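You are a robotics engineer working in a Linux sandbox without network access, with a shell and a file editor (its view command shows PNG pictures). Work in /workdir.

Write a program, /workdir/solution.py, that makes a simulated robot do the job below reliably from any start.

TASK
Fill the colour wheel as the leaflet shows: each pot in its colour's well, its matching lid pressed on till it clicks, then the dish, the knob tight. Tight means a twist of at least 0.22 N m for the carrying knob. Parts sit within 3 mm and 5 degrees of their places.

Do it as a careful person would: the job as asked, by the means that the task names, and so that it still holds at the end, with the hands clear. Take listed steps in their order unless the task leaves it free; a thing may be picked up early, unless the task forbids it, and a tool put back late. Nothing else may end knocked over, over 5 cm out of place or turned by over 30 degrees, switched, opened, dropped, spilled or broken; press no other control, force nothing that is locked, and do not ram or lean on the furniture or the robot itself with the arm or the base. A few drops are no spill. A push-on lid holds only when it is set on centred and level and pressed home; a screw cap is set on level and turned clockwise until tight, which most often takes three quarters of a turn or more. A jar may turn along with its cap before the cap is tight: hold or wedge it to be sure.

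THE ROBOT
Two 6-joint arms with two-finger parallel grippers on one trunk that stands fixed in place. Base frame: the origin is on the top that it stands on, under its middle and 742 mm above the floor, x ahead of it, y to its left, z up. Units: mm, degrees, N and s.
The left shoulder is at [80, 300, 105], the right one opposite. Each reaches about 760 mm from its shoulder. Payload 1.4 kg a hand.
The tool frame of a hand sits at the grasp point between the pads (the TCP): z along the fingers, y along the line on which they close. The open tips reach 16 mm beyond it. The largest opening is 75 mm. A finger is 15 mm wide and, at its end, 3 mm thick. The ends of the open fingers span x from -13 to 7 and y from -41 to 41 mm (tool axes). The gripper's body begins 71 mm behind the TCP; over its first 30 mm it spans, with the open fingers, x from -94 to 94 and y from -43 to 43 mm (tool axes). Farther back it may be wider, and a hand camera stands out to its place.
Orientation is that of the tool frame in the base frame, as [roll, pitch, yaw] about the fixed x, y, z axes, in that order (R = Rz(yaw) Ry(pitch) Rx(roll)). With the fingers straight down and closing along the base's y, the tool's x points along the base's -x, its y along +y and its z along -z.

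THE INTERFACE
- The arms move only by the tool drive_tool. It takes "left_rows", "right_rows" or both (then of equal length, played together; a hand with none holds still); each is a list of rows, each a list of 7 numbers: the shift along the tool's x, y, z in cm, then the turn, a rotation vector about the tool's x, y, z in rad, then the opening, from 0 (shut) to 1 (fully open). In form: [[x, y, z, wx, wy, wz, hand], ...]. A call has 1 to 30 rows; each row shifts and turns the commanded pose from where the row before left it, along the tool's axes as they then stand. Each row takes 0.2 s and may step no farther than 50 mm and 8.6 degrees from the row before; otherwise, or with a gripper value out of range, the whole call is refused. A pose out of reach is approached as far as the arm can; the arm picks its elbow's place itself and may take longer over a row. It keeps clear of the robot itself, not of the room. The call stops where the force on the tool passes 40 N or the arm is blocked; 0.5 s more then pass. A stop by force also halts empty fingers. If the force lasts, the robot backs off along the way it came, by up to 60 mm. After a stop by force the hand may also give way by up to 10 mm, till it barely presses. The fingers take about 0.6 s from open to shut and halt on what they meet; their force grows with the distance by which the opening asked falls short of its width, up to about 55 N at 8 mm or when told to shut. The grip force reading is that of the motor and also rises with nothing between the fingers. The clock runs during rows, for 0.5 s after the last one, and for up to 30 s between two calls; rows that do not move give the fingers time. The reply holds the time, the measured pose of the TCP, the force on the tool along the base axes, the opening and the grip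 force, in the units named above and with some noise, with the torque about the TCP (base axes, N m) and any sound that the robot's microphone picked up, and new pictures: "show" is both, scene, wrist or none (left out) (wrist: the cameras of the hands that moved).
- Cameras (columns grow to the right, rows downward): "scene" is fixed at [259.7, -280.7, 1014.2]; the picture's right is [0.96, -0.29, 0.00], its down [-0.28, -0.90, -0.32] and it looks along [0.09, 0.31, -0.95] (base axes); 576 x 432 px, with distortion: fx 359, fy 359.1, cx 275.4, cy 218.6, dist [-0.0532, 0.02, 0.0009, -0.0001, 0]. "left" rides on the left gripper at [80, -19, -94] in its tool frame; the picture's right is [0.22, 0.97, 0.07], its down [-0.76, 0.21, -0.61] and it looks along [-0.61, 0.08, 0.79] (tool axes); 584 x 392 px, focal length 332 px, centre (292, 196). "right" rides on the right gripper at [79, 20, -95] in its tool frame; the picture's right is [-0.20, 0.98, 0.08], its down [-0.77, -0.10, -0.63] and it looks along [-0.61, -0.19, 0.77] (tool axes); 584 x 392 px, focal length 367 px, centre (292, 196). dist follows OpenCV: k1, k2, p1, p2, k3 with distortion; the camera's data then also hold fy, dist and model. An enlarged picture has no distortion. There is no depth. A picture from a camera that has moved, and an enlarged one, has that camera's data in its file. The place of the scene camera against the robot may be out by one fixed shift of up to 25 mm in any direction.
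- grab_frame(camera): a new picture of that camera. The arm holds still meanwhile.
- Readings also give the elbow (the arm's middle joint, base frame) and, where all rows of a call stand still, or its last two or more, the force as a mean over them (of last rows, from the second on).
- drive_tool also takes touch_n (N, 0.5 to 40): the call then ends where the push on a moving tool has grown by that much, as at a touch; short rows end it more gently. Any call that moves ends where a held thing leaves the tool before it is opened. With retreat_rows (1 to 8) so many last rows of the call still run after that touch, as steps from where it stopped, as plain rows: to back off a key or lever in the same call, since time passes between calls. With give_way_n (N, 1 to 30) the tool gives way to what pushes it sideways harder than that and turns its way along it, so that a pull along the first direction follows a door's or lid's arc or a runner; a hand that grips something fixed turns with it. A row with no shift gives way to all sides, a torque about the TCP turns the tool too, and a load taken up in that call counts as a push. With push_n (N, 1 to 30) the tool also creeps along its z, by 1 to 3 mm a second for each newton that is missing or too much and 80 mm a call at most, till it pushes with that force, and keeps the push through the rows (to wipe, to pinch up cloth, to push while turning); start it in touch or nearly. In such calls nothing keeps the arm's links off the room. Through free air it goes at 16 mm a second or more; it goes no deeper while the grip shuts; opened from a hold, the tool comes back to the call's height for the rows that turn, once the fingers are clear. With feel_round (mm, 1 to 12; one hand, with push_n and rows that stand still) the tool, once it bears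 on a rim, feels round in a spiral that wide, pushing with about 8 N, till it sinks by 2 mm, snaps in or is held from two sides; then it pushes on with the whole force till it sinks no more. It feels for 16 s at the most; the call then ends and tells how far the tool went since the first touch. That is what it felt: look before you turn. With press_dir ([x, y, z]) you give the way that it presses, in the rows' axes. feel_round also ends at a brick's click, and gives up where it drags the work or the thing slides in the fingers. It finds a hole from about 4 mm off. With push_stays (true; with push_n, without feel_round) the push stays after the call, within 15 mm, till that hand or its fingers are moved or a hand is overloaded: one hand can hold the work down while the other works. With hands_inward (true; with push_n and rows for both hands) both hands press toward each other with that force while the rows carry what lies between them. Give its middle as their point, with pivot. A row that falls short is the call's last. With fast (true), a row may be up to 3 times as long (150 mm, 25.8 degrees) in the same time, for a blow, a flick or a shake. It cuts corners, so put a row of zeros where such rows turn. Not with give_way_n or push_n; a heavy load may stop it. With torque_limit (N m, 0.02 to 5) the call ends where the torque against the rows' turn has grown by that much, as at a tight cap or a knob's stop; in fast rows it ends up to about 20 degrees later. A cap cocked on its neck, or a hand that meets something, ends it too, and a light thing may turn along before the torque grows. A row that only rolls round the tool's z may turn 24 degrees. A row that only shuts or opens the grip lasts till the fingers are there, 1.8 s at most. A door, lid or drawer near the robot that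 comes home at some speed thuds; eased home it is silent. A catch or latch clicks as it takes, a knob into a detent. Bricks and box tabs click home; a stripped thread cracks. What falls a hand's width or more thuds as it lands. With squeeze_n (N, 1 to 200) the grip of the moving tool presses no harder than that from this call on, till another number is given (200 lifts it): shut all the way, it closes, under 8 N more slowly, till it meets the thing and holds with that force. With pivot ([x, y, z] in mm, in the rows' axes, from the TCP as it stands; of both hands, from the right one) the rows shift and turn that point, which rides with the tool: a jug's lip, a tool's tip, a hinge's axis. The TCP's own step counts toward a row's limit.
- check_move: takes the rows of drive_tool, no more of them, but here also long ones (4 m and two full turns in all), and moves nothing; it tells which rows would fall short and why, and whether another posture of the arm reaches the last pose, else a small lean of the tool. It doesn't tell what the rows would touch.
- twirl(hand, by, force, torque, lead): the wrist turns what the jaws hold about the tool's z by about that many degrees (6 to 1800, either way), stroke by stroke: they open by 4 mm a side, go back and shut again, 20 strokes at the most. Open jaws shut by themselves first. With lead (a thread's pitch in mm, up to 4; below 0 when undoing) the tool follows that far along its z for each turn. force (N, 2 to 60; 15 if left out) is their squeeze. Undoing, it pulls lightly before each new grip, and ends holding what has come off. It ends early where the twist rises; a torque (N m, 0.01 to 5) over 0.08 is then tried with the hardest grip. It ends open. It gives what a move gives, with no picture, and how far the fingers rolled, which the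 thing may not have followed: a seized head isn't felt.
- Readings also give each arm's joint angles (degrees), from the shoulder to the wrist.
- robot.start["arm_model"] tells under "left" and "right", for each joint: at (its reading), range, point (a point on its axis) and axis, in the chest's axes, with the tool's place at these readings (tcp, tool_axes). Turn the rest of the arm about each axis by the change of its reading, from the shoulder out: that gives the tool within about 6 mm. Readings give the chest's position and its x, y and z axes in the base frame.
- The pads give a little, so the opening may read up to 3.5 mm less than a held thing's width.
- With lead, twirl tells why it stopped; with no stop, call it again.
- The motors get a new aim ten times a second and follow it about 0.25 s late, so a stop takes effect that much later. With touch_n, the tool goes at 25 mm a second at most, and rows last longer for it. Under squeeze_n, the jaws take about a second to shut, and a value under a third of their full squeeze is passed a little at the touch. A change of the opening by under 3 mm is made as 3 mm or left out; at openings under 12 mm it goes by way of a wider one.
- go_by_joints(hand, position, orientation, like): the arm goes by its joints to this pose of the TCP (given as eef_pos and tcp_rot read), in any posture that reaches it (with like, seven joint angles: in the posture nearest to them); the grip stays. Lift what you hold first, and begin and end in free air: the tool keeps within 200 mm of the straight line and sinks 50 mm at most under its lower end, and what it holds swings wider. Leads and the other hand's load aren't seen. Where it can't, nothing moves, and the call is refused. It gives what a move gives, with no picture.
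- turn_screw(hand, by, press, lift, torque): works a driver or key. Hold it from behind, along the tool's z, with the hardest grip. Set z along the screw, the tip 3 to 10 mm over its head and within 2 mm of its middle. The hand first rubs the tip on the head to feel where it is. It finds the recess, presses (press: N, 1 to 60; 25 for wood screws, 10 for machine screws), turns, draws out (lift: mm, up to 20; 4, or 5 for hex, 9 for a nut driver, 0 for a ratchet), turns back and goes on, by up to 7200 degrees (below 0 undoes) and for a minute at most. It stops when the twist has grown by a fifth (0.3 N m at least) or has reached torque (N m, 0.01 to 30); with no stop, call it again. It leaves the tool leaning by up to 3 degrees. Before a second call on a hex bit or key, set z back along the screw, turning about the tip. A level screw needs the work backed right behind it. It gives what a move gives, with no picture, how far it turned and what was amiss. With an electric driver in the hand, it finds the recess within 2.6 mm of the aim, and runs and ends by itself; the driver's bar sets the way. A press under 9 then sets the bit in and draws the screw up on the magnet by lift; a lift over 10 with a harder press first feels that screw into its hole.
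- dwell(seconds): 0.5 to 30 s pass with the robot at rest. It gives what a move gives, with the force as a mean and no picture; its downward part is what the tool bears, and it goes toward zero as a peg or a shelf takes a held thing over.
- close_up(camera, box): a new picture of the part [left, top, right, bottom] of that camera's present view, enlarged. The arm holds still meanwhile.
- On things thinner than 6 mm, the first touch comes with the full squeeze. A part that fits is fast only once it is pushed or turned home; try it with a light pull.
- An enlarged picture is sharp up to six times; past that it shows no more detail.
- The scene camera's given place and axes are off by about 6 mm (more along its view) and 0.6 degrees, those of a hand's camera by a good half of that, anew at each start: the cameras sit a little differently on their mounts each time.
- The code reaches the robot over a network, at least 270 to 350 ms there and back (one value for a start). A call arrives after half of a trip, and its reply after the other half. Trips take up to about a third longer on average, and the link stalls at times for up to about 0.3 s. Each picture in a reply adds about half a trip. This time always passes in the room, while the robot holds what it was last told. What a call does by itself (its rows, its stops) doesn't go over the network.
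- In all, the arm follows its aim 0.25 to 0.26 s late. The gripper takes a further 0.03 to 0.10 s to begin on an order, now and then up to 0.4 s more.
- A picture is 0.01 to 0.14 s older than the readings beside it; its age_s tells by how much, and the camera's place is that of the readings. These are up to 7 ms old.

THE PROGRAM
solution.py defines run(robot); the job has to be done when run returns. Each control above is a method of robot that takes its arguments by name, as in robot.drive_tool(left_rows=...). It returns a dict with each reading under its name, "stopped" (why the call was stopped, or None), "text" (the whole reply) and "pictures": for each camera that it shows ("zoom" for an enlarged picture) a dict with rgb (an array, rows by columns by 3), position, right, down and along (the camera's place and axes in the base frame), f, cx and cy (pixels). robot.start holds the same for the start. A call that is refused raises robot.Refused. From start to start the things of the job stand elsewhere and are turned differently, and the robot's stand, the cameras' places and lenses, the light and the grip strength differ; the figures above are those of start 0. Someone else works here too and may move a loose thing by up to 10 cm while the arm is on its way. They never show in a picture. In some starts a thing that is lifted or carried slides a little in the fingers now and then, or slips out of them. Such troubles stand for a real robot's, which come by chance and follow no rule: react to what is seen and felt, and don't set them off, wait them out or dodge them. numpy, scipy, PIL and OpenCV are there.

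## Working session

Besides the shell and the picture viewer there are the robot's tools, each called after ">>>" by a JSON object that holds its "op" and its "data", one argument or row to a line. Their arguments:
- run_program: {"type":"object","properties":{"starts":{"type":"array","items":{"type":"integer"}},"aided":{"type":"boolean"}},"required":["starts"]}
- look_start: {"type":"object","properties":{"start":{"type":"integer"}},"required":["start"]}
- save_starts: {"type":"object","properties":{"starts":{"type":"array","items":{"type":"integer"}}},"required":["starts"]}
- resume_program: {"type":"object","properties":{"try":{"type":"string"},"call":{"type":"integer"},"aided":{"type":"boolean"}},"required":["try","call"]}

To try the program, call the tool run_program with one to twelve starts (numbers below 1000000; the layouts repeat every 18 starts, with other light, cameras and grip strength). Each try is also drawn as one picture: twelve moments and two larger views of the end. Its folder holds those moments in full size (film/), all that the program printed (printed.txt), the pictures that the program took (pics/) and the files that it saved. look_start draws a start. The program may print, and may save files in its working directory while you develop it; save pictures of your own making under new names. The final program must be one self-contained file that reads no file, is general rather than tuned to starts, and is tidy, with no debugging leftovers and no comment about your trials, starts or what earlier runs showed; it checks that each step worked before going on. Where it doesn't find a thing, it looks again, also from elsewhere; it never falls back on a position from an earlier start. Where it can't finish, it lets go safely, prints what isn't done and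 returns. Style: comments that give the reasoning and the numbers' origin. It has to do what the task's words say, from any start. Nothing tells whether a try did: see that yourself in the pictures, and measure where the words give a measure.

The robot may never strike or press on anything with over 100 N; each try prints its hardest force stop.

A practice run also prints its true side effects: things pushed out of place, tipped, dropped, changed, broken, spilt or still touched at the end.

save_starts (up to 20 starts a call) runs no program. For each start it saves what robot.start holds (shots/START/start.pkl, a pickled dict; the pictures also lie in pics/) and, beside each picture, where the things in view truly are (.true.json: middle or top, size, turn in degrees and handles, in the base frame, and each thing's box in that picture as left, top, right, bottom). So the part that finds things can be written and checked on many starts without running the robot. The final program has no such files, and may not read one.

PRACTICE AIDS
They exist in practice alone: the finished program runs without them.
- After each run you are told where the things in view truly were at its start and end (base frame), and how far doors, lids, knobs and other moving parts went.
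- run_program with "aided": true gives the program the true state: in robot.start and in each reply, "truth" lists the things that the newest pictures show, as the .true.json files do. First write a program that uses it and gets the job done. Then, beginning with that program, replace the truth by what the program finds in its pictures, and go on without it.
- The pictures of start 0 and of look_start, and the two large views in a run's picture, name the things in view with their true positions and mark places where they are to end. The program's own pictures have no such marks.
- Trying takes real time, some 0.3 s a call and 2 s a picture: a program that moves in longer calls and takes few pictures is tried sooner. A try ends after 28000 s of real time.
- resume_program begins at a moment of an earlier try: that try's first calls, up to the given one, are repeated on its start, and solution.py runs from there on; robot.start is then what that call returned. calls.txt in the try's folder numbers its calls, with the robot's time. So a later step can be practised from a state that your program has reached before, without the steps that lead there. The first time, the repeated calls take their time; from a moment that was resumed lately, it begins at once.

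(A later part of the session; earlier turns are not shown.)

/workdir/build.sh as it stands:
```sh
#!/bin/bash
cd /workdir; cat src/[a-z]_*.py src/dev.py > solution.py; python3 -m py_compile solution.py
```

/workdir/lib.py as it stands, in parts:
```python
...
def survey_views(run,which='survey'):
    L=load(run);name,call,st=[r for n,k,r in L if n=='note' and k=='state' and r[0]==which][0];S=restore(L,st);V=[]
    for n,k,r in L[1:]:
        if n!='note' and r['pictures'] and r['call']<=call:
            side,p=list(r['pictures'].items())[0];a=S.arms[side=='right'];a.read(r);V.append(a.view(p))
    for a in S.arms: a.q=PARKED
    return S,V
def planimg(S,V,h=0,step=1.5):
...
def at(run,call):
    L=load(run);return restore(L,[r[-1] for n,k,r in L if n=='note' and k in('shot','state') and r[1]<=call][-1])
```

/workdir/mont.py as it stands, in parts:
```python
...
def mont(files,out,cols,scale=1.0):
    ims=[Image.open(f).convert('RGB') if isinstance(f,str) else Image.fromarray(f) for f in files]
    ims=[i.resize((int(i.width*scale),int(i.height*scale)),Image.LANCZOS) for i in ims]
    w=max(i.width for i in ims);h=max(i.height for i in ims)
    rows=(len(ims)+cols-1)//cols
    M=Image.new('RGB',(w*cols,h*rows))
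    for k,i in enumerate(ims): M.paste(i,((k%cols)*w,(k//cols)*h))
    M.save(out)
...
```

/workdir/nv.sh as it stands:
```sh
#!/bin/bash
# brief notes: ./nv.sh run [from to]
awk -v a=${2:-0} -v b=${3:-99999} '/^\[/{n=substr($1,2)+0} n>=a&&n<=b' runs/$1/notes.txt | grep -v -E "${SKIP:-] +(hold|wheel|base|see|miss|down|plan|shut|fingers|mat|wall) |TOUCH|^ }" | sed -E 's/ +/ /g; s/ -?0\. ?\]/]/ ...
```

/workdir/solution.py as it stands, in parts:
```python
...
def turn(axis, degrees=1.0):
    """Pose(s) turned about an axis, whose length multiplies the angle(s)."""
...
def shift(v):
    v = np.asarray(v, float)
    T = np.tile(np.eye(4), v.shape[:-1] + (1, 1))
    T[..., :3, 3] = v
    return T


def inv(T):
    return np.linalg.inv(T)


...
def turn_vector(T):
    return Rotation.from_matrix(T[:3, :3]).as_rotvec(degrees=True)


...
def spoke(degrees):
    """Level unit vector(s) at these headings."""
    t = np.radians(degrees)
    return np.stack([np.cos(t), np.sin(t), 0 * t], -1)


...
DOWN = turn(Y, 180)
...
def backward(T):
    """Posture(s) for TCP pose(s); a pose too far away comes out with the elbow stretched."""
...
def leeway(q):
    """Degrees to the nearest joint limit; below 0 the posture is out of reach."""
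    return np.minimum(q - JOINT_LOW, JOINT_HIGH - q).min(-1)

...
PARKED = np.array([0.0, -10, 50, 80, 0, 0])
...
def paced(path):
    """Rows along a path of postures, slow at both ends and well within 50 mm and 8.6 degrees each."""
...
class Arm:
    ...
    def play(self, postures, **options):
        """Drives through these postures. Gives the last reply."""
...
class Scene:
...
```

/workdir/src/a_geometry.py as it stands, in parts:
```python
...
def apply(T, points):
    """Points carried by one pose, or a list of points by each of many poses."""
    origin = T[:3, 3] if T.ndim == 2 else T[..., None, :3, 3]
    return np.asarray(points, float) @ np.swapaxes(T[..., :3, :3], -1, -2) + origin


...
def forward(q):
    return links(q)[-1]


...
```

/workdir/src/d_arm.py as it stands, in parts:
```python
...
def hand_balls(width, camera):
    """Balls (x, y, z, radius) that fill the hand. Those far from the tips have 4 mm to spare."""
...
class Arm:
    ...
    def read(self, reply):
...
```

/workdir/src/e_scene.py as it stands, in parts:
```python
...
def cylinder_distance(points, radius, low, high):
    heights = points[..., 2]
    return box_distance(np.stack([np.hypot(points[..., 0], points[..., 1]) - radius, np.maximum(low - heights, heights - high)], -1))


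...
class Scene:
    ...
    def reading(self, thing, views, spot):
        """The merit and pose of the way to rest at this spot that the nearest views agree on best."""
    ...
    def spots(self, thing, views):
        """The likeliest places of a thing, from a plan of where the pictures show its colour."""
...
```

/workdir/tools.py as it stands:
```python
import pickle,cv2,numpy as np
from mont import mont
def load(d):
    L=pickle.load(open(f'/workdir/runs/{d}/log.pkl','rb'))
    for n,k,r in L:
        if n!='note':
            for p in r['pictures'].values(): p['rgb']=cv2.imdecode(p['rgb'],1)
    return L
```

>>> {"op": "run_program", "data": {
  "starts": [112,131,105,107]
}}

```text
start 112: the program ran to its end; ended at 949 s after 308 calls; force stops 2, the hardest at 52 N; side effects: none; picture: runs/037_start112/film.png
truly, at the start (base frame, mm): red paint pot middle [401.0, 325.0, 21.0], turned 160.0 degrees; orange paint pot middle [279.0, 341.0, 21.0], turned -91.0 degrees; yellow paint pot middle [520.0, 40.0, 21.0], turned 82.0 degrees; green paint pot middle [158.0, 300.0, 15.0], turned -24.0 degrees; teal paint pot middle [313.0, 259.0, 21.0], turned -118.0 degrees; blue paint pot middle [525.0, 258.0, 21.0], turned 8.0 degrees; pink paint pot middle [386.0, 507.0, 9.0], turned 62.0 degrees; mixing dish middle [518.0, -128.0, 15.0], turned 111.0 degrees; red pot lid middle [207.0, 188.0, 9.0], turned -45.0 degrees; orange pot lid middle [226.0, -283.0, 3.0], turned 97.0 degrees; yellow pot lid middle [365.0, -60.0, 9.0], turned -162.0 degrees; green pot lid middle [367.0, -212.0, 9.0], turned -80.0 degrees; teal pot lid middle [228.0, 27.0, 9.0], turned 35.0 degrees; blue pot lid middle [214.0, 128.0, 9.0], turned 149.0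 degrees; purple pot lid middle [262.0, -123.0, 9.0], turned -80.0 degrees; pink pot lid middle [354.0, -122.0, 9.0], turned -69.0 degrees
truly, at the end (base frame, mm): red paint pot middle [461.0, 120.0, 37.0], turned 116.0 degrees; orange paint pot middle [445.0, 61.0, 37.0], turned -111.0 degrees; yellow paint pot middle [391.0, 31.0, 37.0], turned 52.0 degrees; green paint pot middle [146.0, 301.0, 9.0], turned 66.0 degrees; teal paint pot middle [313.0, 259.0, 21.0], turned -118.0 degrees; blue paint pot middle [525.0, 258.0, 21.0], turned 8.0 degrees; purple paint pot middle [233.0, 508.0, 11.0], turned -173.0 degrees; pink paint pot middle [386.0, 507.0, 9.0], turned 62.0 degrees; mixing dish middle [518.0, -128.0, 15.0], turned 111.0 degrees; red pot lid middle [207.0, 188.0, 9.0], turned -45.0 degrees; orange pot lid middle [226.0, -283.0, 3.0], turned 96.0 degrees; yellow pot lid middle [365.0, -60.0, 9.0], turned -162.0 degrees; green pot lid middle [367.0, -212.0, 9.0], turned -80.0 degrees; teal pot lid middle [228.0, 27.0, 9.0], turned 35.0 degrees; blue pot lid middle [214.0, 127.0, 9.0], turned 149.0 degrees; purple pot lid middle [262.0, -123.0, 9.0], turned -80.0 degrees
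Trying again, as the fingers missed the green pot.
Trying again, as the green pot is not where it was.
Trying again, as the green pot was not found.
Trying again, as the green pot is not where it was.
Trying again, as the green pot is not where it was.
Trying again, as the green pot is not where it was.
Trying again, as the green pot is not where it was.
Trying again, as the green pot was not found.
Trying again, as the green pot is not where it was.
Trying again, as the green pot is not where it was.
Stopped, as the green pot could not be put in its place. Not done: green pot, teal pot, blue pot, purple pot, pink pot, red lid, orange lid, yellow lid, green lid, teal lid, blue lid, purple lid, pink lid, dish, knob.

start 131: the program ran to its end; ended at 1366 s after 538 calls; force stops 0; side effects: none; picture: runs/037_start131/film.png
truly, at the start (base frame, mm): red paint pot middle [343.0, 375.0, 29.0], turned 134.0 degrees; orange paint pot middle [230.0, -54.0, 18.0], turned -92.0 degrees; yellow paint pot middle [366.0, 308.0, 29.0], turned -131.0 degrees; green paint pot middle [491.0, 314.0, 29.0], turned 58.0 degrees; teal paint pot middle [493.0, 370.0, 29.0], turned 17.0 degrees; blue paint pot middle [628.0, 262.0, 29.0], turned 101.0 degrees; purple paint pot middle [278.0, 167.0, 29.0], turned 43.0 degrees; pink paint pot middle [401.0, 205.0, 29.0], turned -167.0 degrees; mixing dish middle [465.0, -192.0, 22.0], turned 126.0 degrees; red pot lid middle [356.0, -188.0, 17.0], turned 172.0 degrees; orange pot lid middle [279.0, -375.0, 13.0], turned -169.0 degrees; yellow pot lid middle [286.0, -252.0, 17.0], turned -20.0 degrees; green pot lid middle [344.0, -257.0, 17.0], turned 37.0 degrees; teal pot lid middle [292.0, -112.0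, 17.0], turned 130.0 degrees; blue pot lid middle [527.0, -336.0, 17.0], turned -38.0 degrees; purple pot lid middle [445.0, -301.0, 17.0], turned -9.0 degrees
truly, at the end (base frame, mm): purple paint pot middle [455.0, 90.0, 44.0], turned 49.0 degrees; mixing dish middle [451.0, 12.0, 88.0], turned 138.0 degrees; red pot lid middle [529.0, 7.0, 61.0], turned -172.0 degrees; orange pot lid middle [503.0, -46.0, 61.0], turned -67.0 degrees; yellow pot lid middle [447.0, -67.0, 61.0], turned -3.0 degrees; green pot lid middle [393.0, -41.0, 61.0], turned 74.0 degrees; teal pot lid middle [373.0, 16.0, 61.0], turned 128.0 degrees; blue pot lid middle [399.0, 70.0, 61.0], turned 23.0 degrees; purple pot lid middle [455.0, 90.0, 61.0], turned 10.0 degrees; pink pot lid middle [509.0, 64.0, 61.0], turned -108.0 degrees; carrying knob middle [451.0, 11.0, 120.0], turned 150.0 degrees
Stopped, as row 2 steps farther than a row can; nothing moved. Not done: knob.

start 105: the program ran to its end; ended at 1713 s after 677 calls; force stops 0; side effects: none; picture: runs/037_start105/film.png
truly, at the start (base frame, mm): red paint pot middle [616.0, 145.0, 28.0], turned 68.0 degrees; orange paint pot middle [310.0, 65.0, 28.0], turned -81.0 degrees; yellow paint pot middle [497.0, 363.0, 28.0], turned -10.0 degrees; green paint pot middle [361.0, 249.0, 28.0], turned 48.0 degrees; teal paint pot middle [455.0, 292.0, 28.0], turned 153.0 degrees; blue paint pot middle [498.0, 213.0, 28.0], turned 159.0 degrees; purple paint pot middle [523.0, 272.0, 28.0], turned -173.0 degrees; pink paint pot middle [300.0, 189.0, 28.0], turned 159.0 degrees; mixing dish middle [602.0, -232.0, 21.0], turned -164.0 degrees; red pot lid middle [354.0, -252.0, 16.0], turned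 172.0 degrees; orange pot lid middle [331.0, -86.0, 16.0], turned 130.0 degrees; yellow pot lid middle [616.0, -39.0, 16.0], turned 40.0 degrees; green pot lid middle [392.0, -95.0, 16.0], turned 173.0 degrees; teal pot lid middle [437.0, -275.0, 16.0], turned 73.0 degrees; blue pot lid middle [455.0, -192.0, 16.0], turned -175.0 degrees; purple pot lid middle [357.0, -321.0, 16.0], turned -141.0 degrees
truly, at the end (base frame, mm): red paint pot middle [545.0, 72.0, 44.0], turned 28.0 degrees; orange paint pot middle [529.0, 11.0, 44.0], turned -53.0 degrees; yellow paint pot middle [474.0, -20.0, 44.0], turned -49.0 degrees; green paint pot middle [414.0, -3.0, 44.0], turned 19.0 degrees; teal paint pot middle [382.0, 52.0, 44.0], turned 103.0 degrees; blue paint pot middle [399.0, 113.0, 44.0], turned 120.0 degrees; pink paint pot middle [514.0, 127.0, 44.0], turned 169.0 degrees; mixing dish middle [464.0, 61.0, 90.0], turned -134.0 degrees; red pot lid middle [545.0, 72.0, 62.0], turned -159.0 degrees; orange pot lid middle [529.0, 11.0, 62.0], turned 161.0 degrees; yellow pot lid middle [474.0, -20.0, 62.0], turned 40.0 degrees; green pot lid middle [414.0, -3.0, 62.0], turned 152.0 degrees; teal pot lid middle [382.0, 52.0, 62.0], turned 125.0 degrees; blue pot lid middle [399.0, 113.0, 62.0], turned -138.0 degrees; purple pot lid middle [454.0, 144.0, 62.0], turned -90.0 degrees; pink pot lid middle [514.0, 127.0, 62.0], turned 141.0 degrees
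The colour wheel is filled and its knob is tight.

start 107: the program ran to its end; ended at 1426 s after 411 calls; force stops 0; side effects: none; picture: runs/037_start107/film.png
truly, at the start (base frame, mm): red paint pot middle [603.0, 131.0, 28.0], turned 55.0 degrees; orange paint pot middle [497.0, 412.0, 28.0], turned -110.0 degrees; yellow paint pot middle [549.0, 302.0, 28.0], turned -37.0 degrees; green paint pot middle [584.0, -15.0, 28.0], turned 102.0 degrees; teal paint pot middle [293.0, 228.0, 28.0], turned -107.0 degrees; blue paint pot middle [313.0, 310.0, 28.0], turned -125.0 degrees; purple paint pot middle [229.0, 464.0, 16.0], turned -131.0 degrees; pink paint pot middle [480.0, 266.0, 28.0], turned 95.0 degrees; mixing dish middle [623.0, -186.0, 21.0], turned 129.0 degrees; red pot lid middle [413.0, -182.0, 16.0], turned 144.0 degrees; orange pot lid middle [366.0, -251.0, 16.0], turned -16.0 degrees; yellow pot lid middle [478.0, -130.0, 16.0], turned 1.0 degrees; green pot lid middle [374.0, -115.0, 16.0], turned 165.0 degrees; blue pot lid middle [309.0, 13.0, 16.0], turned -99.0 degrees; purple pot lid middle [352.0, -187.0, 16.0], turned 147.0 degrees; pink pot lid middle [469.0, -250.0, 16.0], turned -153.0 degrees
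truly, at the end (base frame, mm): red paint pot middle [525.0, 122.0, 43.0], turned 55.0 degrees; orange paint pot middle [513.0, 61.0, 43.0], turned -140.0 degrees; yellow paint pot middle [464.0, 25.0, 43.0], turned -126.0 degrees; green paint pot middle [575.0, -200.0, 37.0], turned 89.0 degrees; teal paint pot middle [293.0, 228.0, 28.0], turned -107.0 degrees; blue paint pot middle [313.0, 310.0, 28.0], turned -125.0 degrees; purple paint pot middle [229.0, 464.0, 16.0], turned -131.0 degrees; pink paint pot middle [480.0, 266.0, 28.0], turned 95.0 degrees; mixing dish middle [623.0, -186.0, 21.0], turned 129.0 degrees; red pot lid middle [413.0, -182.0, 16.0], turned 144.0 degrees; orange pot lid middle [366.0, -251.0, 16.0], turned -16.0 degrees; yellow pot lid middle [478.0, -130.0, 16.0], turned 1.0 degrees; green pot lid middle [374.0, -115.0, 16.0], turned 165.0 degrees; teal pot lid middle [277.0, 64.0, 16.0], turned 46.0 degrees; blue pot lid middle [309.0, 13.0, 16.0], turned -99.0 degrees; purple pot lid middle [352.0, -187.0, 16.0], turned 147.0 degrees
Trying again, as the green pot is not where it was.
Trying again, as the green pot is not where it was.
Trying again, as the green pot was not found.
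Trying again, as the green pot is not where it was.
Trying again, as the green pot was not found.
Trying again, as the green pot was not found.
Trying again, as the green pot was not found.
Trying again, as the green pot is not where it was.
Trying again, as the green pot was not found.
Stopped, as the green pot could not be put in its place. Not done: green pot, teal pot, blue pot, purple pot, pink pot, red lid, orange lid, yellow lid, green lid, teal lid, blue lid, purple lid, pink lid, dish, knob.
```

```bash
cd /workdir
export SKIP="] +(hold|wheel|base|fingers|mat|wall|bear|eased|levelled|poised) |^ "; ./nv.sh 037_start112 | awk '/check yellow/{f=1} f' | head -40; echo =====; ./nv.sh 037_start131 | tail -22; echo ====; ./nv.sh 037_start107 | awk '/check yellow/{f=1} f' | head -24
```

```text
[115 342s] check yellow pot [-0.8 0.3 0.2 0.1 0.4] 0.75 0.48
[122 366s] search green pot 3 None
[139 425s] search green pot 10 (np.float64(0.4765034965034965), array([-193.6, 217.9, -4.4]), np.float64(15.631863740273024))
[139 425s] plan green pot cost 10.18 direct 10.18 stops 11
[140 432s] > left hand out of reach, approached as far as the arm can: row 17 (row 17: the arm would meet the robot's body; short by 4.0 mm and 4.0 degrees)
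[140 432s] off by [ 0.3 -10.6 -0.2 -0.3 0.2 -0.4]
[141 433s] > left hand out of reach, approached as far as the arm can: row 2 (row 2: the arm would meet the robot's body; short by 5.0 mm and 4.0 degrees)
[142 434s] see green pot 0.66 [-1.5 -1.9 1.4] at [-195.1 216. -3. ] tilt 26.12
[142 434s] plan green pot cost 14.25 direct 14.25 stops 11
[142 434s] take green pot left [ 32. -16. 146. 64. -11. 20.] pitch -16.09 lean -12.0 tilt 26.12
[143 437s] > left hand out of reach, approached as far as the arm can: row 1 (row 1: the arm would meet the robot's body; short by 6.0 mm and 2.0 degrees)
[144 439s] > left hand out of reach, approached as far as the arm can: row 4 (row 4: the arm would meet the robot's body; short by 4.0 mm and 1.0 degrees)
[144 439s] down [ 2. 5.7 38.3 -1.3 -4.4 0.1]
[147 447s] > stops so far: 1, the hardest at 45 N | the force on the tool passed its limit at 45 N (the readings are from after the stop)
[148 448s] > stops so far: 2, the hardest at 52 N | the force on the tool passed its limit at 52 N (the readings are from after the stop)
[149 450s] > stops so far: 2, the hardest at 52 N
[149 450s] shut 0.0 39.32
[149 450s] TROUBLE the fingers missed the green pot
[150 452s] > stops so far: 2, the hardest at 52 N
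[151 454s] > stops so far: 2, the hardest at 52 N
[152 455s] > stops so far: 2, the hardest at 52 N
[152 455s] plan green pot cost 14.73 direct 14.73 stops 11
[153 460s] > left hand out of reach, approached as far as the arm can: row 7 (row 7: the arm would meet the robot's body; short by 4.0 mm and 1.0 degrees) | stops so far:
[153 460s] off by [ 0.9 -7.1 -3.1 2.8 -2.9 -2.7]
[154 461s] > left hand out of reach, approached as far as the arm can: row 1 (row 1: the arm would meet the robot's body; short by 6.0 mm and 2.0 degrees) | stops so far:
[155 462s] > stops so far: 2, the hardest at 52 N
[155 462s] see green pot 0.35 [-18.5 2.5 -8.3] at [-213.6 218.4 -11.3] tilt 0.18
[155 462s] TROUBLE the green pot is not where it was
[156 463s] > stops so far: 2, the hardest at 52 N
[157 464s] > left hand out of reach, approached as far as the arm can: row 1 (row 1: the arm would meet the robot's body; short by 5.0 mm and 4.0 degrees) | stops so far:
[158 467s] > left hand out of reach, approached as far as the arm can: row 10 (row 10: the arm would meet the robot's body; short by 2.0 mm and 5.0 degrees) | stops so fa
[159 469s] > stops so far: 2, the hardest at 52 N
[159 469s] off by [ 36.1 -4.2 14.7 -3.5 -11.5 84. ]
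[160 471s] > left hand out of reach, approached as far as the arm can: row 5 (row 5: the arm would meet the robot's body; short by 1.0 mm and 3.0 degrees) | stops so far:
[161 472s] > stops so far: 2, the hardest at 52 N
[162 475s] > stops so far: 2, the hardest at 52 N
[163 476s] > stops so far: 2, the hardest at 52 N
[164 481s] > stops so far: 2, the hardest at 52 N
[165 482s] > stops so far: 2, the hardest at 52 N
[165 482s] search green pot 3 None
=====
[495 1245s] shut 29.1 29.53
[497 1248s] plan dish held cost 3.12 direct 3.12 stops 1
[497 1248s] put dish final [ 40. 31. 73. 45. -10. -18.]
[499 1253s] aside [-103.9 60.] 0.4 2.29
[504 1271s] peck [-0.6 -0.2 0.5 -0.1 0.1] seen 0.25 [2.4 2.2 0.6]
[509 1279s] check dish [ 0.2 0.1 -0.1 0.1 -0.1] 0.7 0.04
[511 1286s] check dish [ 0.1 0.1 -0.2 -0. -0.2] 0.82 0.16
[511 1286s] plan knob cost 24.94 direct inf stops 91
[514 1306s] see knob 0.51 [28.6 0.8 1.4] at [-199.1 71. 9.3] tilt 89.06
[514 1306s] plan knob cost 11.43 direct 11.43 stops 11
[516 1314s] see knob 0.67 [ 0.1 -1.6 -2.7] at [-199. 69.4 6.5] tilt 90.02
[516 1314s] plan knob cost 10.7 direct 10.7 stops 11
[516 1314s] take knob left [-63. -17. 148. 20. 31. 62.] pitch 41.24 lean 0.0 tilt 90.02
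[518 1319s] down [-0.5 0. 1.2 -0. 0.1 0.1]
[522 1325s] shut 33.4 34.35
[524 1328s] plan knob held cost 8.73 direct 8.73 stops 1
[524 1328s] put knob final [-55. 36. 76. 59. 44. -99.]
[531 1349s] > left hand out of reach, approached as far as the arm can: row 11 (row 11: joint 6 at its end (1 is at the shoulder); short by 0.0 mm and 0.0 degrees)
[531 1349s] set on [ 1. 2. 11.6 0.9 -1.4] [-3. -2.7 2.3]
[532 1351s] pulled 1.93 [-0.5 -0.1 13.2 0.2 0.1] [-1. 0.2 -3.1]
[534 1354s] stroke -0.06 [-0.1 -2.5 2.6] 0.04 32.7 wheel 0.05
[538 1366s] cpu 149.96
====
[134 383s] check yellow pot [-0. -0.1 0.1 -0.2 -0.2] 0.8 0.11
[134 383s] plan green pot cost 14.95 direct 15.79 stops 11
[137 397s] see green pot 0.75 [ 0.2 3.4 -3.1] at [ 108.2 -143.8 -0.7] tilt 0.42
[137 397s] plan green pot cost 14.18 direct 15.03 stops 11
[137 397s] take green pot right [28. 46. 66. 25. 3. -1.] pitch 41.83 lean 0.0 tilt 0.42
[139 402s] down [-0.1 -1.3 0.6 -0.1 0.1 -0.2]
[141 404s] shut 38.8 39.87
[143 407s] plan green pot held cost 12.5 direct 15.82 stops 11
[143 407s] put green pot [ 38.9 -331.1] [ 9. 26. 100. 11. 3. 1.]
[146 417s] set down [19.7 2.4 22.4] [-0.6 0.7 5.2]
[149 422s] plan green pot cost 7.05 direct 7.05 stops 1
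[151 426s] see green pot 0.26 [ 5.2 0.8 -2. ] at [ 63.8 -327.9 -2. ] tilt 11.5
[151 426s] TROUBLE the green pot is not where it was
[159 456s] search green pot 3 None
[177 515s] search green pot 10 (np.float64(0.45960784313725495), array([ 45.6, -320.5, 23.6]), np.float64(95.94676465844134))
[177 515s] plan green pot cost 29.2 direct inf stops 171
[179 529s] see green pot 0.31 [-1.6 -0. 2.2] at [ 44. -320.5 25.8] tilt 93.13
[179 529s] TROUBLE the green pot is not where it was
[186 552s] search green pot 3 None
[203 607s] search green pot 10 None
[219 658s] search green pot 17 None
[219 658s] TROUBLE the green pot was not found
[227 704s] search green pot 3 (np.float64(0.47398058252427183), array([ 46.4, -331.3, 22.5]), np.float64(95.21887222707815))
[227 704s] plan green pot cost 28.8 direct inf stops 171
```

```bash
cd /workdir && cat > tmp/s45.py <<'E'
from lib import *
o=[]
for run in sys.argv[1:]:
    S,V=survey_views(run);print(run,[(t.name,round(t.merit,2)) for t in S.parts if t.pose is None or t.merit<.55]);o.append(planimg(S,V,10))
    for t in S.parts:
        if t.pose is None:
            for s in S.spots(t,V): m,p=S.reading(t,V,s);print(t.name,s,round(m,2),p[:3,3])
mont(o,'tmp/a.png',2)
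E
./py tmp/s45.py 037_start107 037_start112
```

```text
037_start107 [('purple pot', np.float64(0.54)), ('dish', np.float64(0.45))]
dish [-264. -210.   14.] 0 [-264. -210.    0.]
dish [-192.  462.   14.] 0 [-192.  462.    0.]
dish [-228. -358.   14.] 0 [-228. -358.    0.]
dish [  0. 462.  14.] 0 [  0. 462.   0.]
dish [-248.  162.   14.] 0 [-248.  162.    0.]
037_start112 [('green pot', np.float64(0.45))]
green pot [ -55. -320.   14.] 0 [ -55. -320.    0.]
green pot [-187.  212.   14.] 0 [-187.  212.    0.]
```

View /workdir/tmp/a.png

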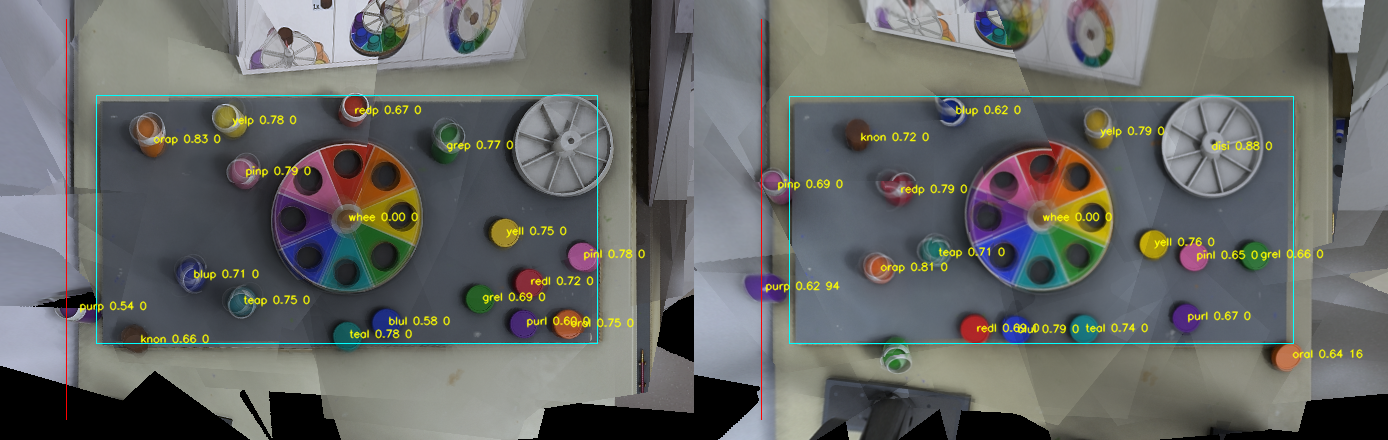

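```bash
cd /workdir && cat > tmp/s46.py <<'E'
from lib import *
run='037_start112';L=load(run);S=at(run,139);a=S.arms[0];o=[]
for n,k,r in L[1:]:
    if n!='note' and ("robot's body" in r['text'] or 141<r['call']<150):
        a.read(r);T=forward(a.q);B=hand_balls(a.width,a.camera);P=apply(T,B[:,:3]);d=cylinder_distance(P,0,0,140)-B[:,3];i=d.argmin()
        line=[l for l in r['text'].split('\n') if 'body' in l]
        print(r['call'],len(k['left_rows']) if 'left_rows' in k else 'R',a.q.round(),'w',a.width,'tcp',T[:3,3].round(),'ball',B[i].round(),P[i].round(),d[i].round(),line[0][55:] if line else '')
        if r['pictures'] and len(o)<2:o.append(r['pictures']['left']['rgb'])
mont(o,'tmp/a.png',2)
E
./py tmp/s46.py | cut -c1-250 | sed -E 's/ +/ /g' | head -24; grep -h -o "left hand out of reach.*" runs/037_start112/notes.txt | awk '{print length($0),$0}' | sort -n | tail -2
```

```text
140 21 [ 39. -24. 137. 75. -14. 12.] w 75.0 tcp [97. 15. 81.] ball [ 93. -15. -110. 24.] [ 47. -34. 207.] 65.0 n: row 17 (row 17: the arm would meet the robot's body; short by 4.0 mm and 4.0 degrees)
141 4 [ 39. -24. 137. 75. -14. 12.] w 75.0 tcp [97. 15. 81.] ball [ 93. -15. -110. 24.] [ 47. -34. 207.] 65.0 n: row 2 (row 2: the arm would meet the robot's body; short by 5.0 mm and 4.0 degrees)
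142 1 [ 39. -24. 137. 75. -14. 12.] w 75.0 tcp [97. 15. 81.] ball [ 93. -15. -110. 24.] [ 47. -34. 207.] 65.0 
143 5 [ 39. -24. 137. 75. -14. 12.] w 58.0 tcp [97. 15. 81.] ball [ 93. -15. -110. 24.] [ 46. -34. 207.] 64.0 n: row 1 (row 1: the arm would meet the robot's body; short by 6.0 mm and 2.0 degrees)
144 11 [ 36. -22. 139. 73. -13. 15.] w 58.0 tcp [94. 8. 69.] ball [ 93. -15. -110. 24.] [ 51. -38. 199.] 63.0 n: row 4 (row 4: the arm would meet the robot's body; short by 4.0 mm and 1.0 degrees)
145 18 [ 34. 15. 133. 73. -13. 15.] w 58.0 tcp [93. 4. 37.] ball [ 6. 31. 14. 1.] [60. 11. 31.] 59.0 
146 4 [ 33. 19. 132. 75. -13. 15.] w 57.7 tcp [93. 4. 37.] ball [ 6. 31. 14. 1.] [60. 10. 32.] 59.0 
147 4 [ 34. 22. 130. 77. -13. 15.] w 57.4 tcp [95. 4. 42.] ball [ 6. 31. 14. 1.] [61. 10. 39.] 61.0 
148 6 [ 34. 24. 129. 80. -15. 14.] w 57.7 tcp [97. 3. 49.] ball [ 6. 31. 14. 1.] [63. 9. 47.] 62.0 
149 2 [ 34. 25. 129. 81. -15. 14.] w 0.0 tcp [96. 1. 52.] ball [ 6. 2. 14. 1.] [ 85. -10. 48.] 84.0 
153 12 [ 34. -27. 135. 78. -14. 16.] w 75.0 tcp [97. 6. 93.] ball [ 5. 40. 10. 2.] [64. 23. 77.] 66.0 n: row 7 (row 7: the arm would meet the robot's body; short by 4.0 mm and 1.0 degrees)
154 3 [ 34. -27. 135. 78. -14. 16.] w 75.0 tcp [98. 6. 93.] ball [ -5. 31. -69. 21.] [ 74. 46. 153.] 67.0 n: row 1 (row 1: the arm would meet the robot's body; short by 6.0 mm and 2.0 degrees)
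157 7 [ 34. -28. 135. 78. -14. 16.] w 75.0 tcp [98. 6. 94.] ball [ -5. 31. -69. 21.] [ 74. 46. 153.] 67.0 n: row 1 (row 1: the arm would meet the robot's body; short by 5.0 mm and 4.0 degrees)
158 30 [ 27. -27. 133. 78. -12. -0.] w 75.0 tcp [98. 13. 98.] ball [ 93. -15. -110. 24.] [ 18. -19. 214.] 54.0 n: row 10 (row 10: the arm would meet the robot's body; short by 2.0 mm and 5.0 degrees)
160 28 [ 28. -27. 133. 78. -12. -1.] w 75.0 tcp [97. 14. 98.] ball [ 93. -15. -110. 24.] [ 17. -18. 214.] 54.0 n: row 5 (row 5: the arm would meet the robot's body; short by 1.0 mm and 3.0 degrees)
211 7 [ 26. -13. 136. 75. -6. 21.] w 75.0 tcp [90. 6. 66.] ball [ 6. 40. 14. 1.] [54. 25. 54.] 58.0 n: row 2 (row 2: the arm would meet the robot's body; short by 5.0 mm and 6.0 degrees)
221 7 [ 25. -19. 137. 75. -6. 20.] w 75.0 tcp [91. 6. 70.] ball [ 6. 40. 14. 1.] [56. 26. 57.] 61.0 n: row 2 (row 2: the arm would meet the robot's body; short by 3.0 mm and 3.0 degrees)
222 9 [ 25. -19. 137. 75. -6. 20.] w 75.0 tcp [91. 6. 71.] ball [ 6. 40. 14. 1.] [56. 26. 57.] 61.0 n: row 2 (row 2: the arm would meet the robot's body; short by 4.0 mm and 3.0 degrees)
232 7 [ 26. -13. 137. 76. -6. 21.] w 75.0 tcp [87. 4. 65.] ball [ 6. 40. 14. 1.] [51. 24. 55.] 55.0 n: row 1 (row 1: the arm would meet the robot's body; short by 3.0 mm and 3.0 degrees)
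233 15 [ 26. -14. 137. 76. -6. 20.] w 75.0 tcp [88. 5. 67.] ball [ 6. 40. 14. 1.] [52. 25. 55.] 57.0 n: row 3 (row 3: the arm would meet the robot's body; short by 4.0 mm and 3.0 degrees)
245 7 [ 25. -17. 137. 75. -6. 20.] w 75.0 tcp [90. 5. 68.] ball [ 6. 40. 14. 1.] [54. 25. 55.] 58.0 n: row 2 (row 2: the arm would meet the robot's body; short by 4.0 mm and 5.0 degrees)
246 11 [ 25. -22. 137. 75. -6. 20.] w 75.0 tcp [92. 6. 73.] ball [ 6. 40. 14. 1.] [58. 27. 59.] 63.0 n: row 3 (row 3: the arm would meet the robot's body; short by 4.0 mm and 3.0 degrees)
296 7 [ 25. -18. 137. 75. -7. 20.] w 75.0 tcp [90. 5. 69.] ball [ 6. 40. 14. 1.] [56. 25. 56.] 60.0 n: row 2 (row 2: the arm would meet the robot's body; short by 3.0 mm and 3.0 degrees)
304 30 [ 16. -15. 132. 76. 1. -13.] w 75.0 tcp [96. 42. 79.] ball [ 93. -15. -110. 24.] [ 29. 26. 206.] 53.0 n: row 17 (row 17: the arm would meet the robot's body; short by 4.0 mm and 4.0 degrees)
182 left hand out of reach, approached as far as the arm can: row 10 (row 10: the arm would meet the robot's body; short by 2.0 mm and 5.0 degrees) | stops so far: 2, the hardest at 52 N
182 left hand out of reach, approached as far as the arm can: row 17 (row 17: the arm would meet the robot's body; short by 4.0 mm and 4.0 degrees) | stops so far: 2, the hardest at 52 N
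```

View /workdir/tmp/a.png

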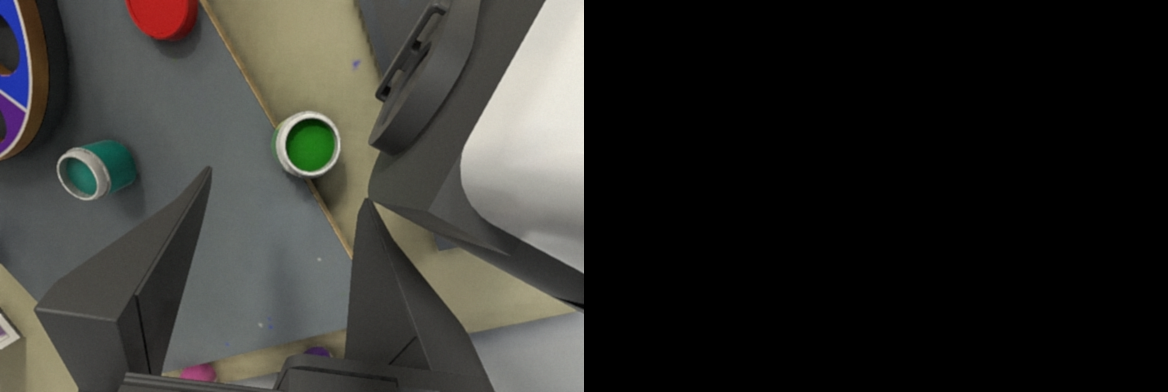

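```bash
cd /workdir && ./build.sh && cat >> solution.py <<'E'
def _job(robot):
    S=Scene([Arm(robot,h) for h in('left','right')]);rng=np.random.default_rng(1);out=[]
    for a in S.arms: a.play(paced(np.linspace(a.q,PARKED)))
    for a,N in zip(S.arms,(900,400)):
        home=np.array([0,0,110,60,0,0.]) if a.side=='left' else np.array([60,20,80,40,0,0.])
        a.play(paced(np.linspace(a.q,home)));n=0
        while n<N:
            p=S.arms[0].mount[:3,3]+rng.uniform(80,190)*spoke(rng.uniform(-100,70))+rng.uniform(10,110)*Z
            T=shift(p)@turn(Z,rng.uniform(0,360))@turn(X,rng.uniform(-28,28))@turn(Y,-rng.uniform(-35,55))@DOWN
            T=inv(a.mount)@T;q=backward(T)
            if leeway(q)<0: continue
            n+=1;w=rng.choice([56,75]);P=forward(np.linspace(a.q,q,13))
            rows=[np.r_[s[:3,3]/10,np.radians(turn_vector(s)),w/75].tolist() for s in inv(P[:-1])@P[1:]]
            r=robot.r.check_move(**{a.side+'_rows':rows});out.append((a.side,a.q,q,w,r['text'],{k:v for k,v in r.items() if k not in('text','pictures')}))
        a.play(paced(np.linspace(a.q,PARKED)))
    pickle.dump(out,open('guard.pkl','wb'))
E
```

```text
(no output)
```

>>> {"op": "run_program", "data": {
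  "starts": [10],
  "aided": true
}}

```text
start 10: the program ran to its end; ended at 477 s after 1306 calls; force stops 0; side effects: none; picture: runs/038_start10/film.png
truly, at the start (base frame, mm): red paint pot middle [331.0, 268.0, 22.0], turned -77.0 degrees; orange paint pot middle [310.0, 305.0, 22.0], turned -178.0 degrees; yellow paint pot middle [592.0, 368.0, 22.0], turned 160.0 degrees; green paint pot middle [636.0, -65.0, 22.0], turned -78.0 degrees; teal paint pot middle [604.0, 297.0, 22.0], turned 24.0 degrees; purple paint pot middle [368.0, 451.0, 22.0], turned 110.0 degrees; pink paint pot middle [539.0, 365.0, 22.0], turned -172.0 degrees; mixing dish middle [589.0, -218.0, 16.0], turned -138.0 degrees; red pot lid middle [475.0, -73.0, 11.0], turned -83.0 degrees; green pot lid middle [314.0, -295.0, 7.0], turned 4.0 degrees; teal pot lid middle [388.0, -318.0, 11.0], turned -162.0 degrees; blue pot lid middle [325.0, 131.0, 11.0], turned 147.0 degrees; purple pot lid middle [325.0, 43.0, 11.0], turned 125.0 degrees; pink pot lid middle [447.0, -299.0, 11.0], turned 62.0 degrees; carrying knob middle [459.0, 387.0, 18.0], turned -76.0 degrees; wheel base middle [491.0, 71.0, 53.0], turned -87.0 degrees
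truly, at the end (base frame, mm): red paint pot middle [331.0, 268.0, 22.0], turned -77.0 degrees; orange paint pot middle [310.0, 305.0, 22.0], turned -178.0 degrees; yellow paint pot middle [592.0, 368.0, 22.0], turned 160.0 degrees; teal paint pot middle [604.0, 297.0, 22.0], turned 24.0 degrees; blue paint pot middle [581.0, 436.0, 22.0], turned 62.0 degrees; purple paint pot middle [368.0, 451.0, 22.0], turned 110.0 degrees; pink paint pot middle [539.0, 365.0, 22.0], turned -172.0 degrees; mixing dish middle [589.0, -218.0, 16.0], turned -138.0 degrees; red pot lid middle [475.0, -73.0, 11.0], turned -83.0 degrees; orange pot lid middle [342.0, -80.0, 11.0], turned -40.0 degrees; yellow pot lid middle [334.0, -149.0, 11.0], turned -30.0 degrees; green pot lid middle [314.0, -295.0, 7.0], turned 4.0 degrees; teal pot lid middle [388.0, -318.0, 11.0], turned -162.0 degrees; blue pot lid middle [325.0, 131.0, 11.0], turned 147.0 degrees; pink pot lid middle [447.0, -299.0, 11.0], turned 62.0 degrees; carrying knob middle [459.0, 387.0, 18.0], turned -76.0 degrees
```

```bash
cd /workdir && python3 - <<'E'
import pickle,collections,re
o=pickle.load(open('runs/038_start10/guard.pkl','rb'))
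print(o[0][5])
for t,c in collections.Counter((x[0],re.sub(r'[\d.]+(, [\d.]+)*','N',x[4])[:330]) for x in o).most_common(10):print(c,t)
E
```

```text
{'stopped': None, 'every row is in reach': '', 'truth': [{'name': 'red paint pot', 'centre': [331.0, 268.0, 22.0], 'size': [39.0, 39.0, 36.0], 'yaw': -77.0, 'tilt': 0, 'foot_top_z': [4.0, 40.0]}, {'name': 'orange paint pot', 'centre': [310.0, 305.0, 22.0], 'size': [39.0, 39.0, 36.0], 'yaw': -178.0, 'tilt': 0, 'foot_top_z': [4.0, 40.0]}, {'name': 'yellow paint pot', 'centre': [592.0, 368.0, 22.0], 'size': [39.0, 39.0, 36.0], 'yaw': 160.0, 'tilt': 0, 'foot_top_z': [4.0, 40.0]}, {'name': 'green paint pot', 'centre': [636.0, -65.0, 22.0], 'size': [39.0, 39.0, 36.0], 'yaw': -78.0, 'tilt': 0, 'foot_top_z': [4.0, 40.0]}, {'name': 'teal paint pot', 'centre': [604.0, 297.0, 22.0], 'size': [39.0, 39.0, 36.0], 'yaw': 24.0, 'tilt': 0, 'foot_top_z': [4.0, 40.0]}, {'name': 'purple paint pot', 'centre': [368.0, 451.0, 22.0], 'size': [39.0, 39.0, 36.0], 'yaw': 110.0, 'tilt': 0, 'foot_top_z': [4.0, 41.0]}, {'name': 'pink paint pot', 'centre': [539.0, 365.0, 22.0], 'size': [39.0, 39.0, 36.0], 'yaw': -172.0, 'tilt': 0, 'foot_top_z': [4.0, 40.0]}, {'name': 'mixing dish', 'centre': [589.0, -218.0, 16.0], 'size': [147.0, 147.0, 23.0], 'yaw': -138.0, 'tilt': 0, 'foot_top_z': [4.0, 27.0]}, {'name': 'red pot lid', 'centre': [475.0, -73.0, 11.0], 'size': [42.0, 42.0, 12.0], 'yaw': -83.0, 'tilt': 0, 'foot_top_z': [4.0, 17.0]}, {'name': 'green pot lid', 'centre': [314.0, -295.0, 7.0], 'size': [42.0, 42.0, 12.0], 'yaw': 4.0, 'tilt': 24, 'foot_top_z': [-8.0, 21.0]}, {'name': 'teal pot lid', 'centre': [388.0, -318.0, 11.0], 'size': [42.0, 42.0, 12.0], 'yaw': -162.0, 'tilt': 0, 'foot_top_z': [4.0, 17.0]}, {'name': 'blue pot lid', 'centre': [325.0, 131.0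, 11.0], 'size': [42.0, 42.0, 12.0], 'yaw': 147.0, 'tilt': 0, 'foot_top_z': [4.0, 17.0]}, {'name': 'purple pot lid', 'centre': [325.0, 43.0, 11.0], 'size': [42.0, 42.0, 12.0], 'yaw': 125.0, 'tilt': 0, 'foot_top_z': [4.0, 17.0]}, {'name': 'pink pot lid', 'centre': [447.0, -299.0, 11.0], 'size': [42.0, 42.0, 12.0], 'yaw': 62.0, 'tilt': 0, 'foot_top_z': [4.0, 17.0]}, {'name': 'carrying knob', 'centre': [459.0, 387.0, 18.0], 'size': [35.0, 35.0, 27.0], 'yaw': -76.0, 'tilt': 0, 'foot_top_z': [4.0, 31.0]}, {'name': 'wheel base', 'centre': [491.0, 71.0, 53.0], 'size': [217.0, 217.0, 98.0], 'yaw': -87.0, 'tilt': 0, 'foot_top_z': [4.0, 102.0]}]}
469 ('left', 'every row is in reach')
211 ('right', 'every row is in reach')
163 ('left', "left hand would fall short: row N (row N: the arm would meet the robot's body; short by N mm and N degrees; no clear posture reaches the last pose from here)")
81 ('left', "left hand would fall short: row N (row N: the arm would meet the robot's body; short by N mm and N degrees; no clear posture reaches the last pose from here; it does with the tool turned by [-N, -N] degrees about the base axes)")
53 ('left', "left hand would fall short: row N (row N: the arm would meet the robot's body; short by N mm and N degrees; no clear posture reaches the last pose from here; it does with the tool turned by [N] degrees about the base axes)")
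52 ('left', "left hand would fall short: row N (row N: the arm would meet the robot's body; short by N mm and N degrees; no clear posture reaches the last pose from here; it does with the tool turned by [-N] degrees about the base axes)")
51 ('right', "right hand would fall short: row N (row N: the arm would meet the robot's body; short by N mm and N degrees; no clear posture reaches the last pose from here)")
45 ('left', "left hand would fall short: row N (row N: the arm would meet the robot's body; short by N mm and N degrees; no clear posture reaches the last pose from here; it does with the tool turned by [N, -N] degrees about the base axes)")
44 ('right', 'right hand would fall short: row N (row N: the arm would meet the other arm; short by N mm and N degrees; no clear posture reaches the last pose from here)')
34 ('right', 'right hand would fall short: row N (row N: the arm would meet the other arm; short by N mm and N degrees; no clear posture reaches the last pose from here; it does with the tool turned by [N] degrees about the base axes)')
```

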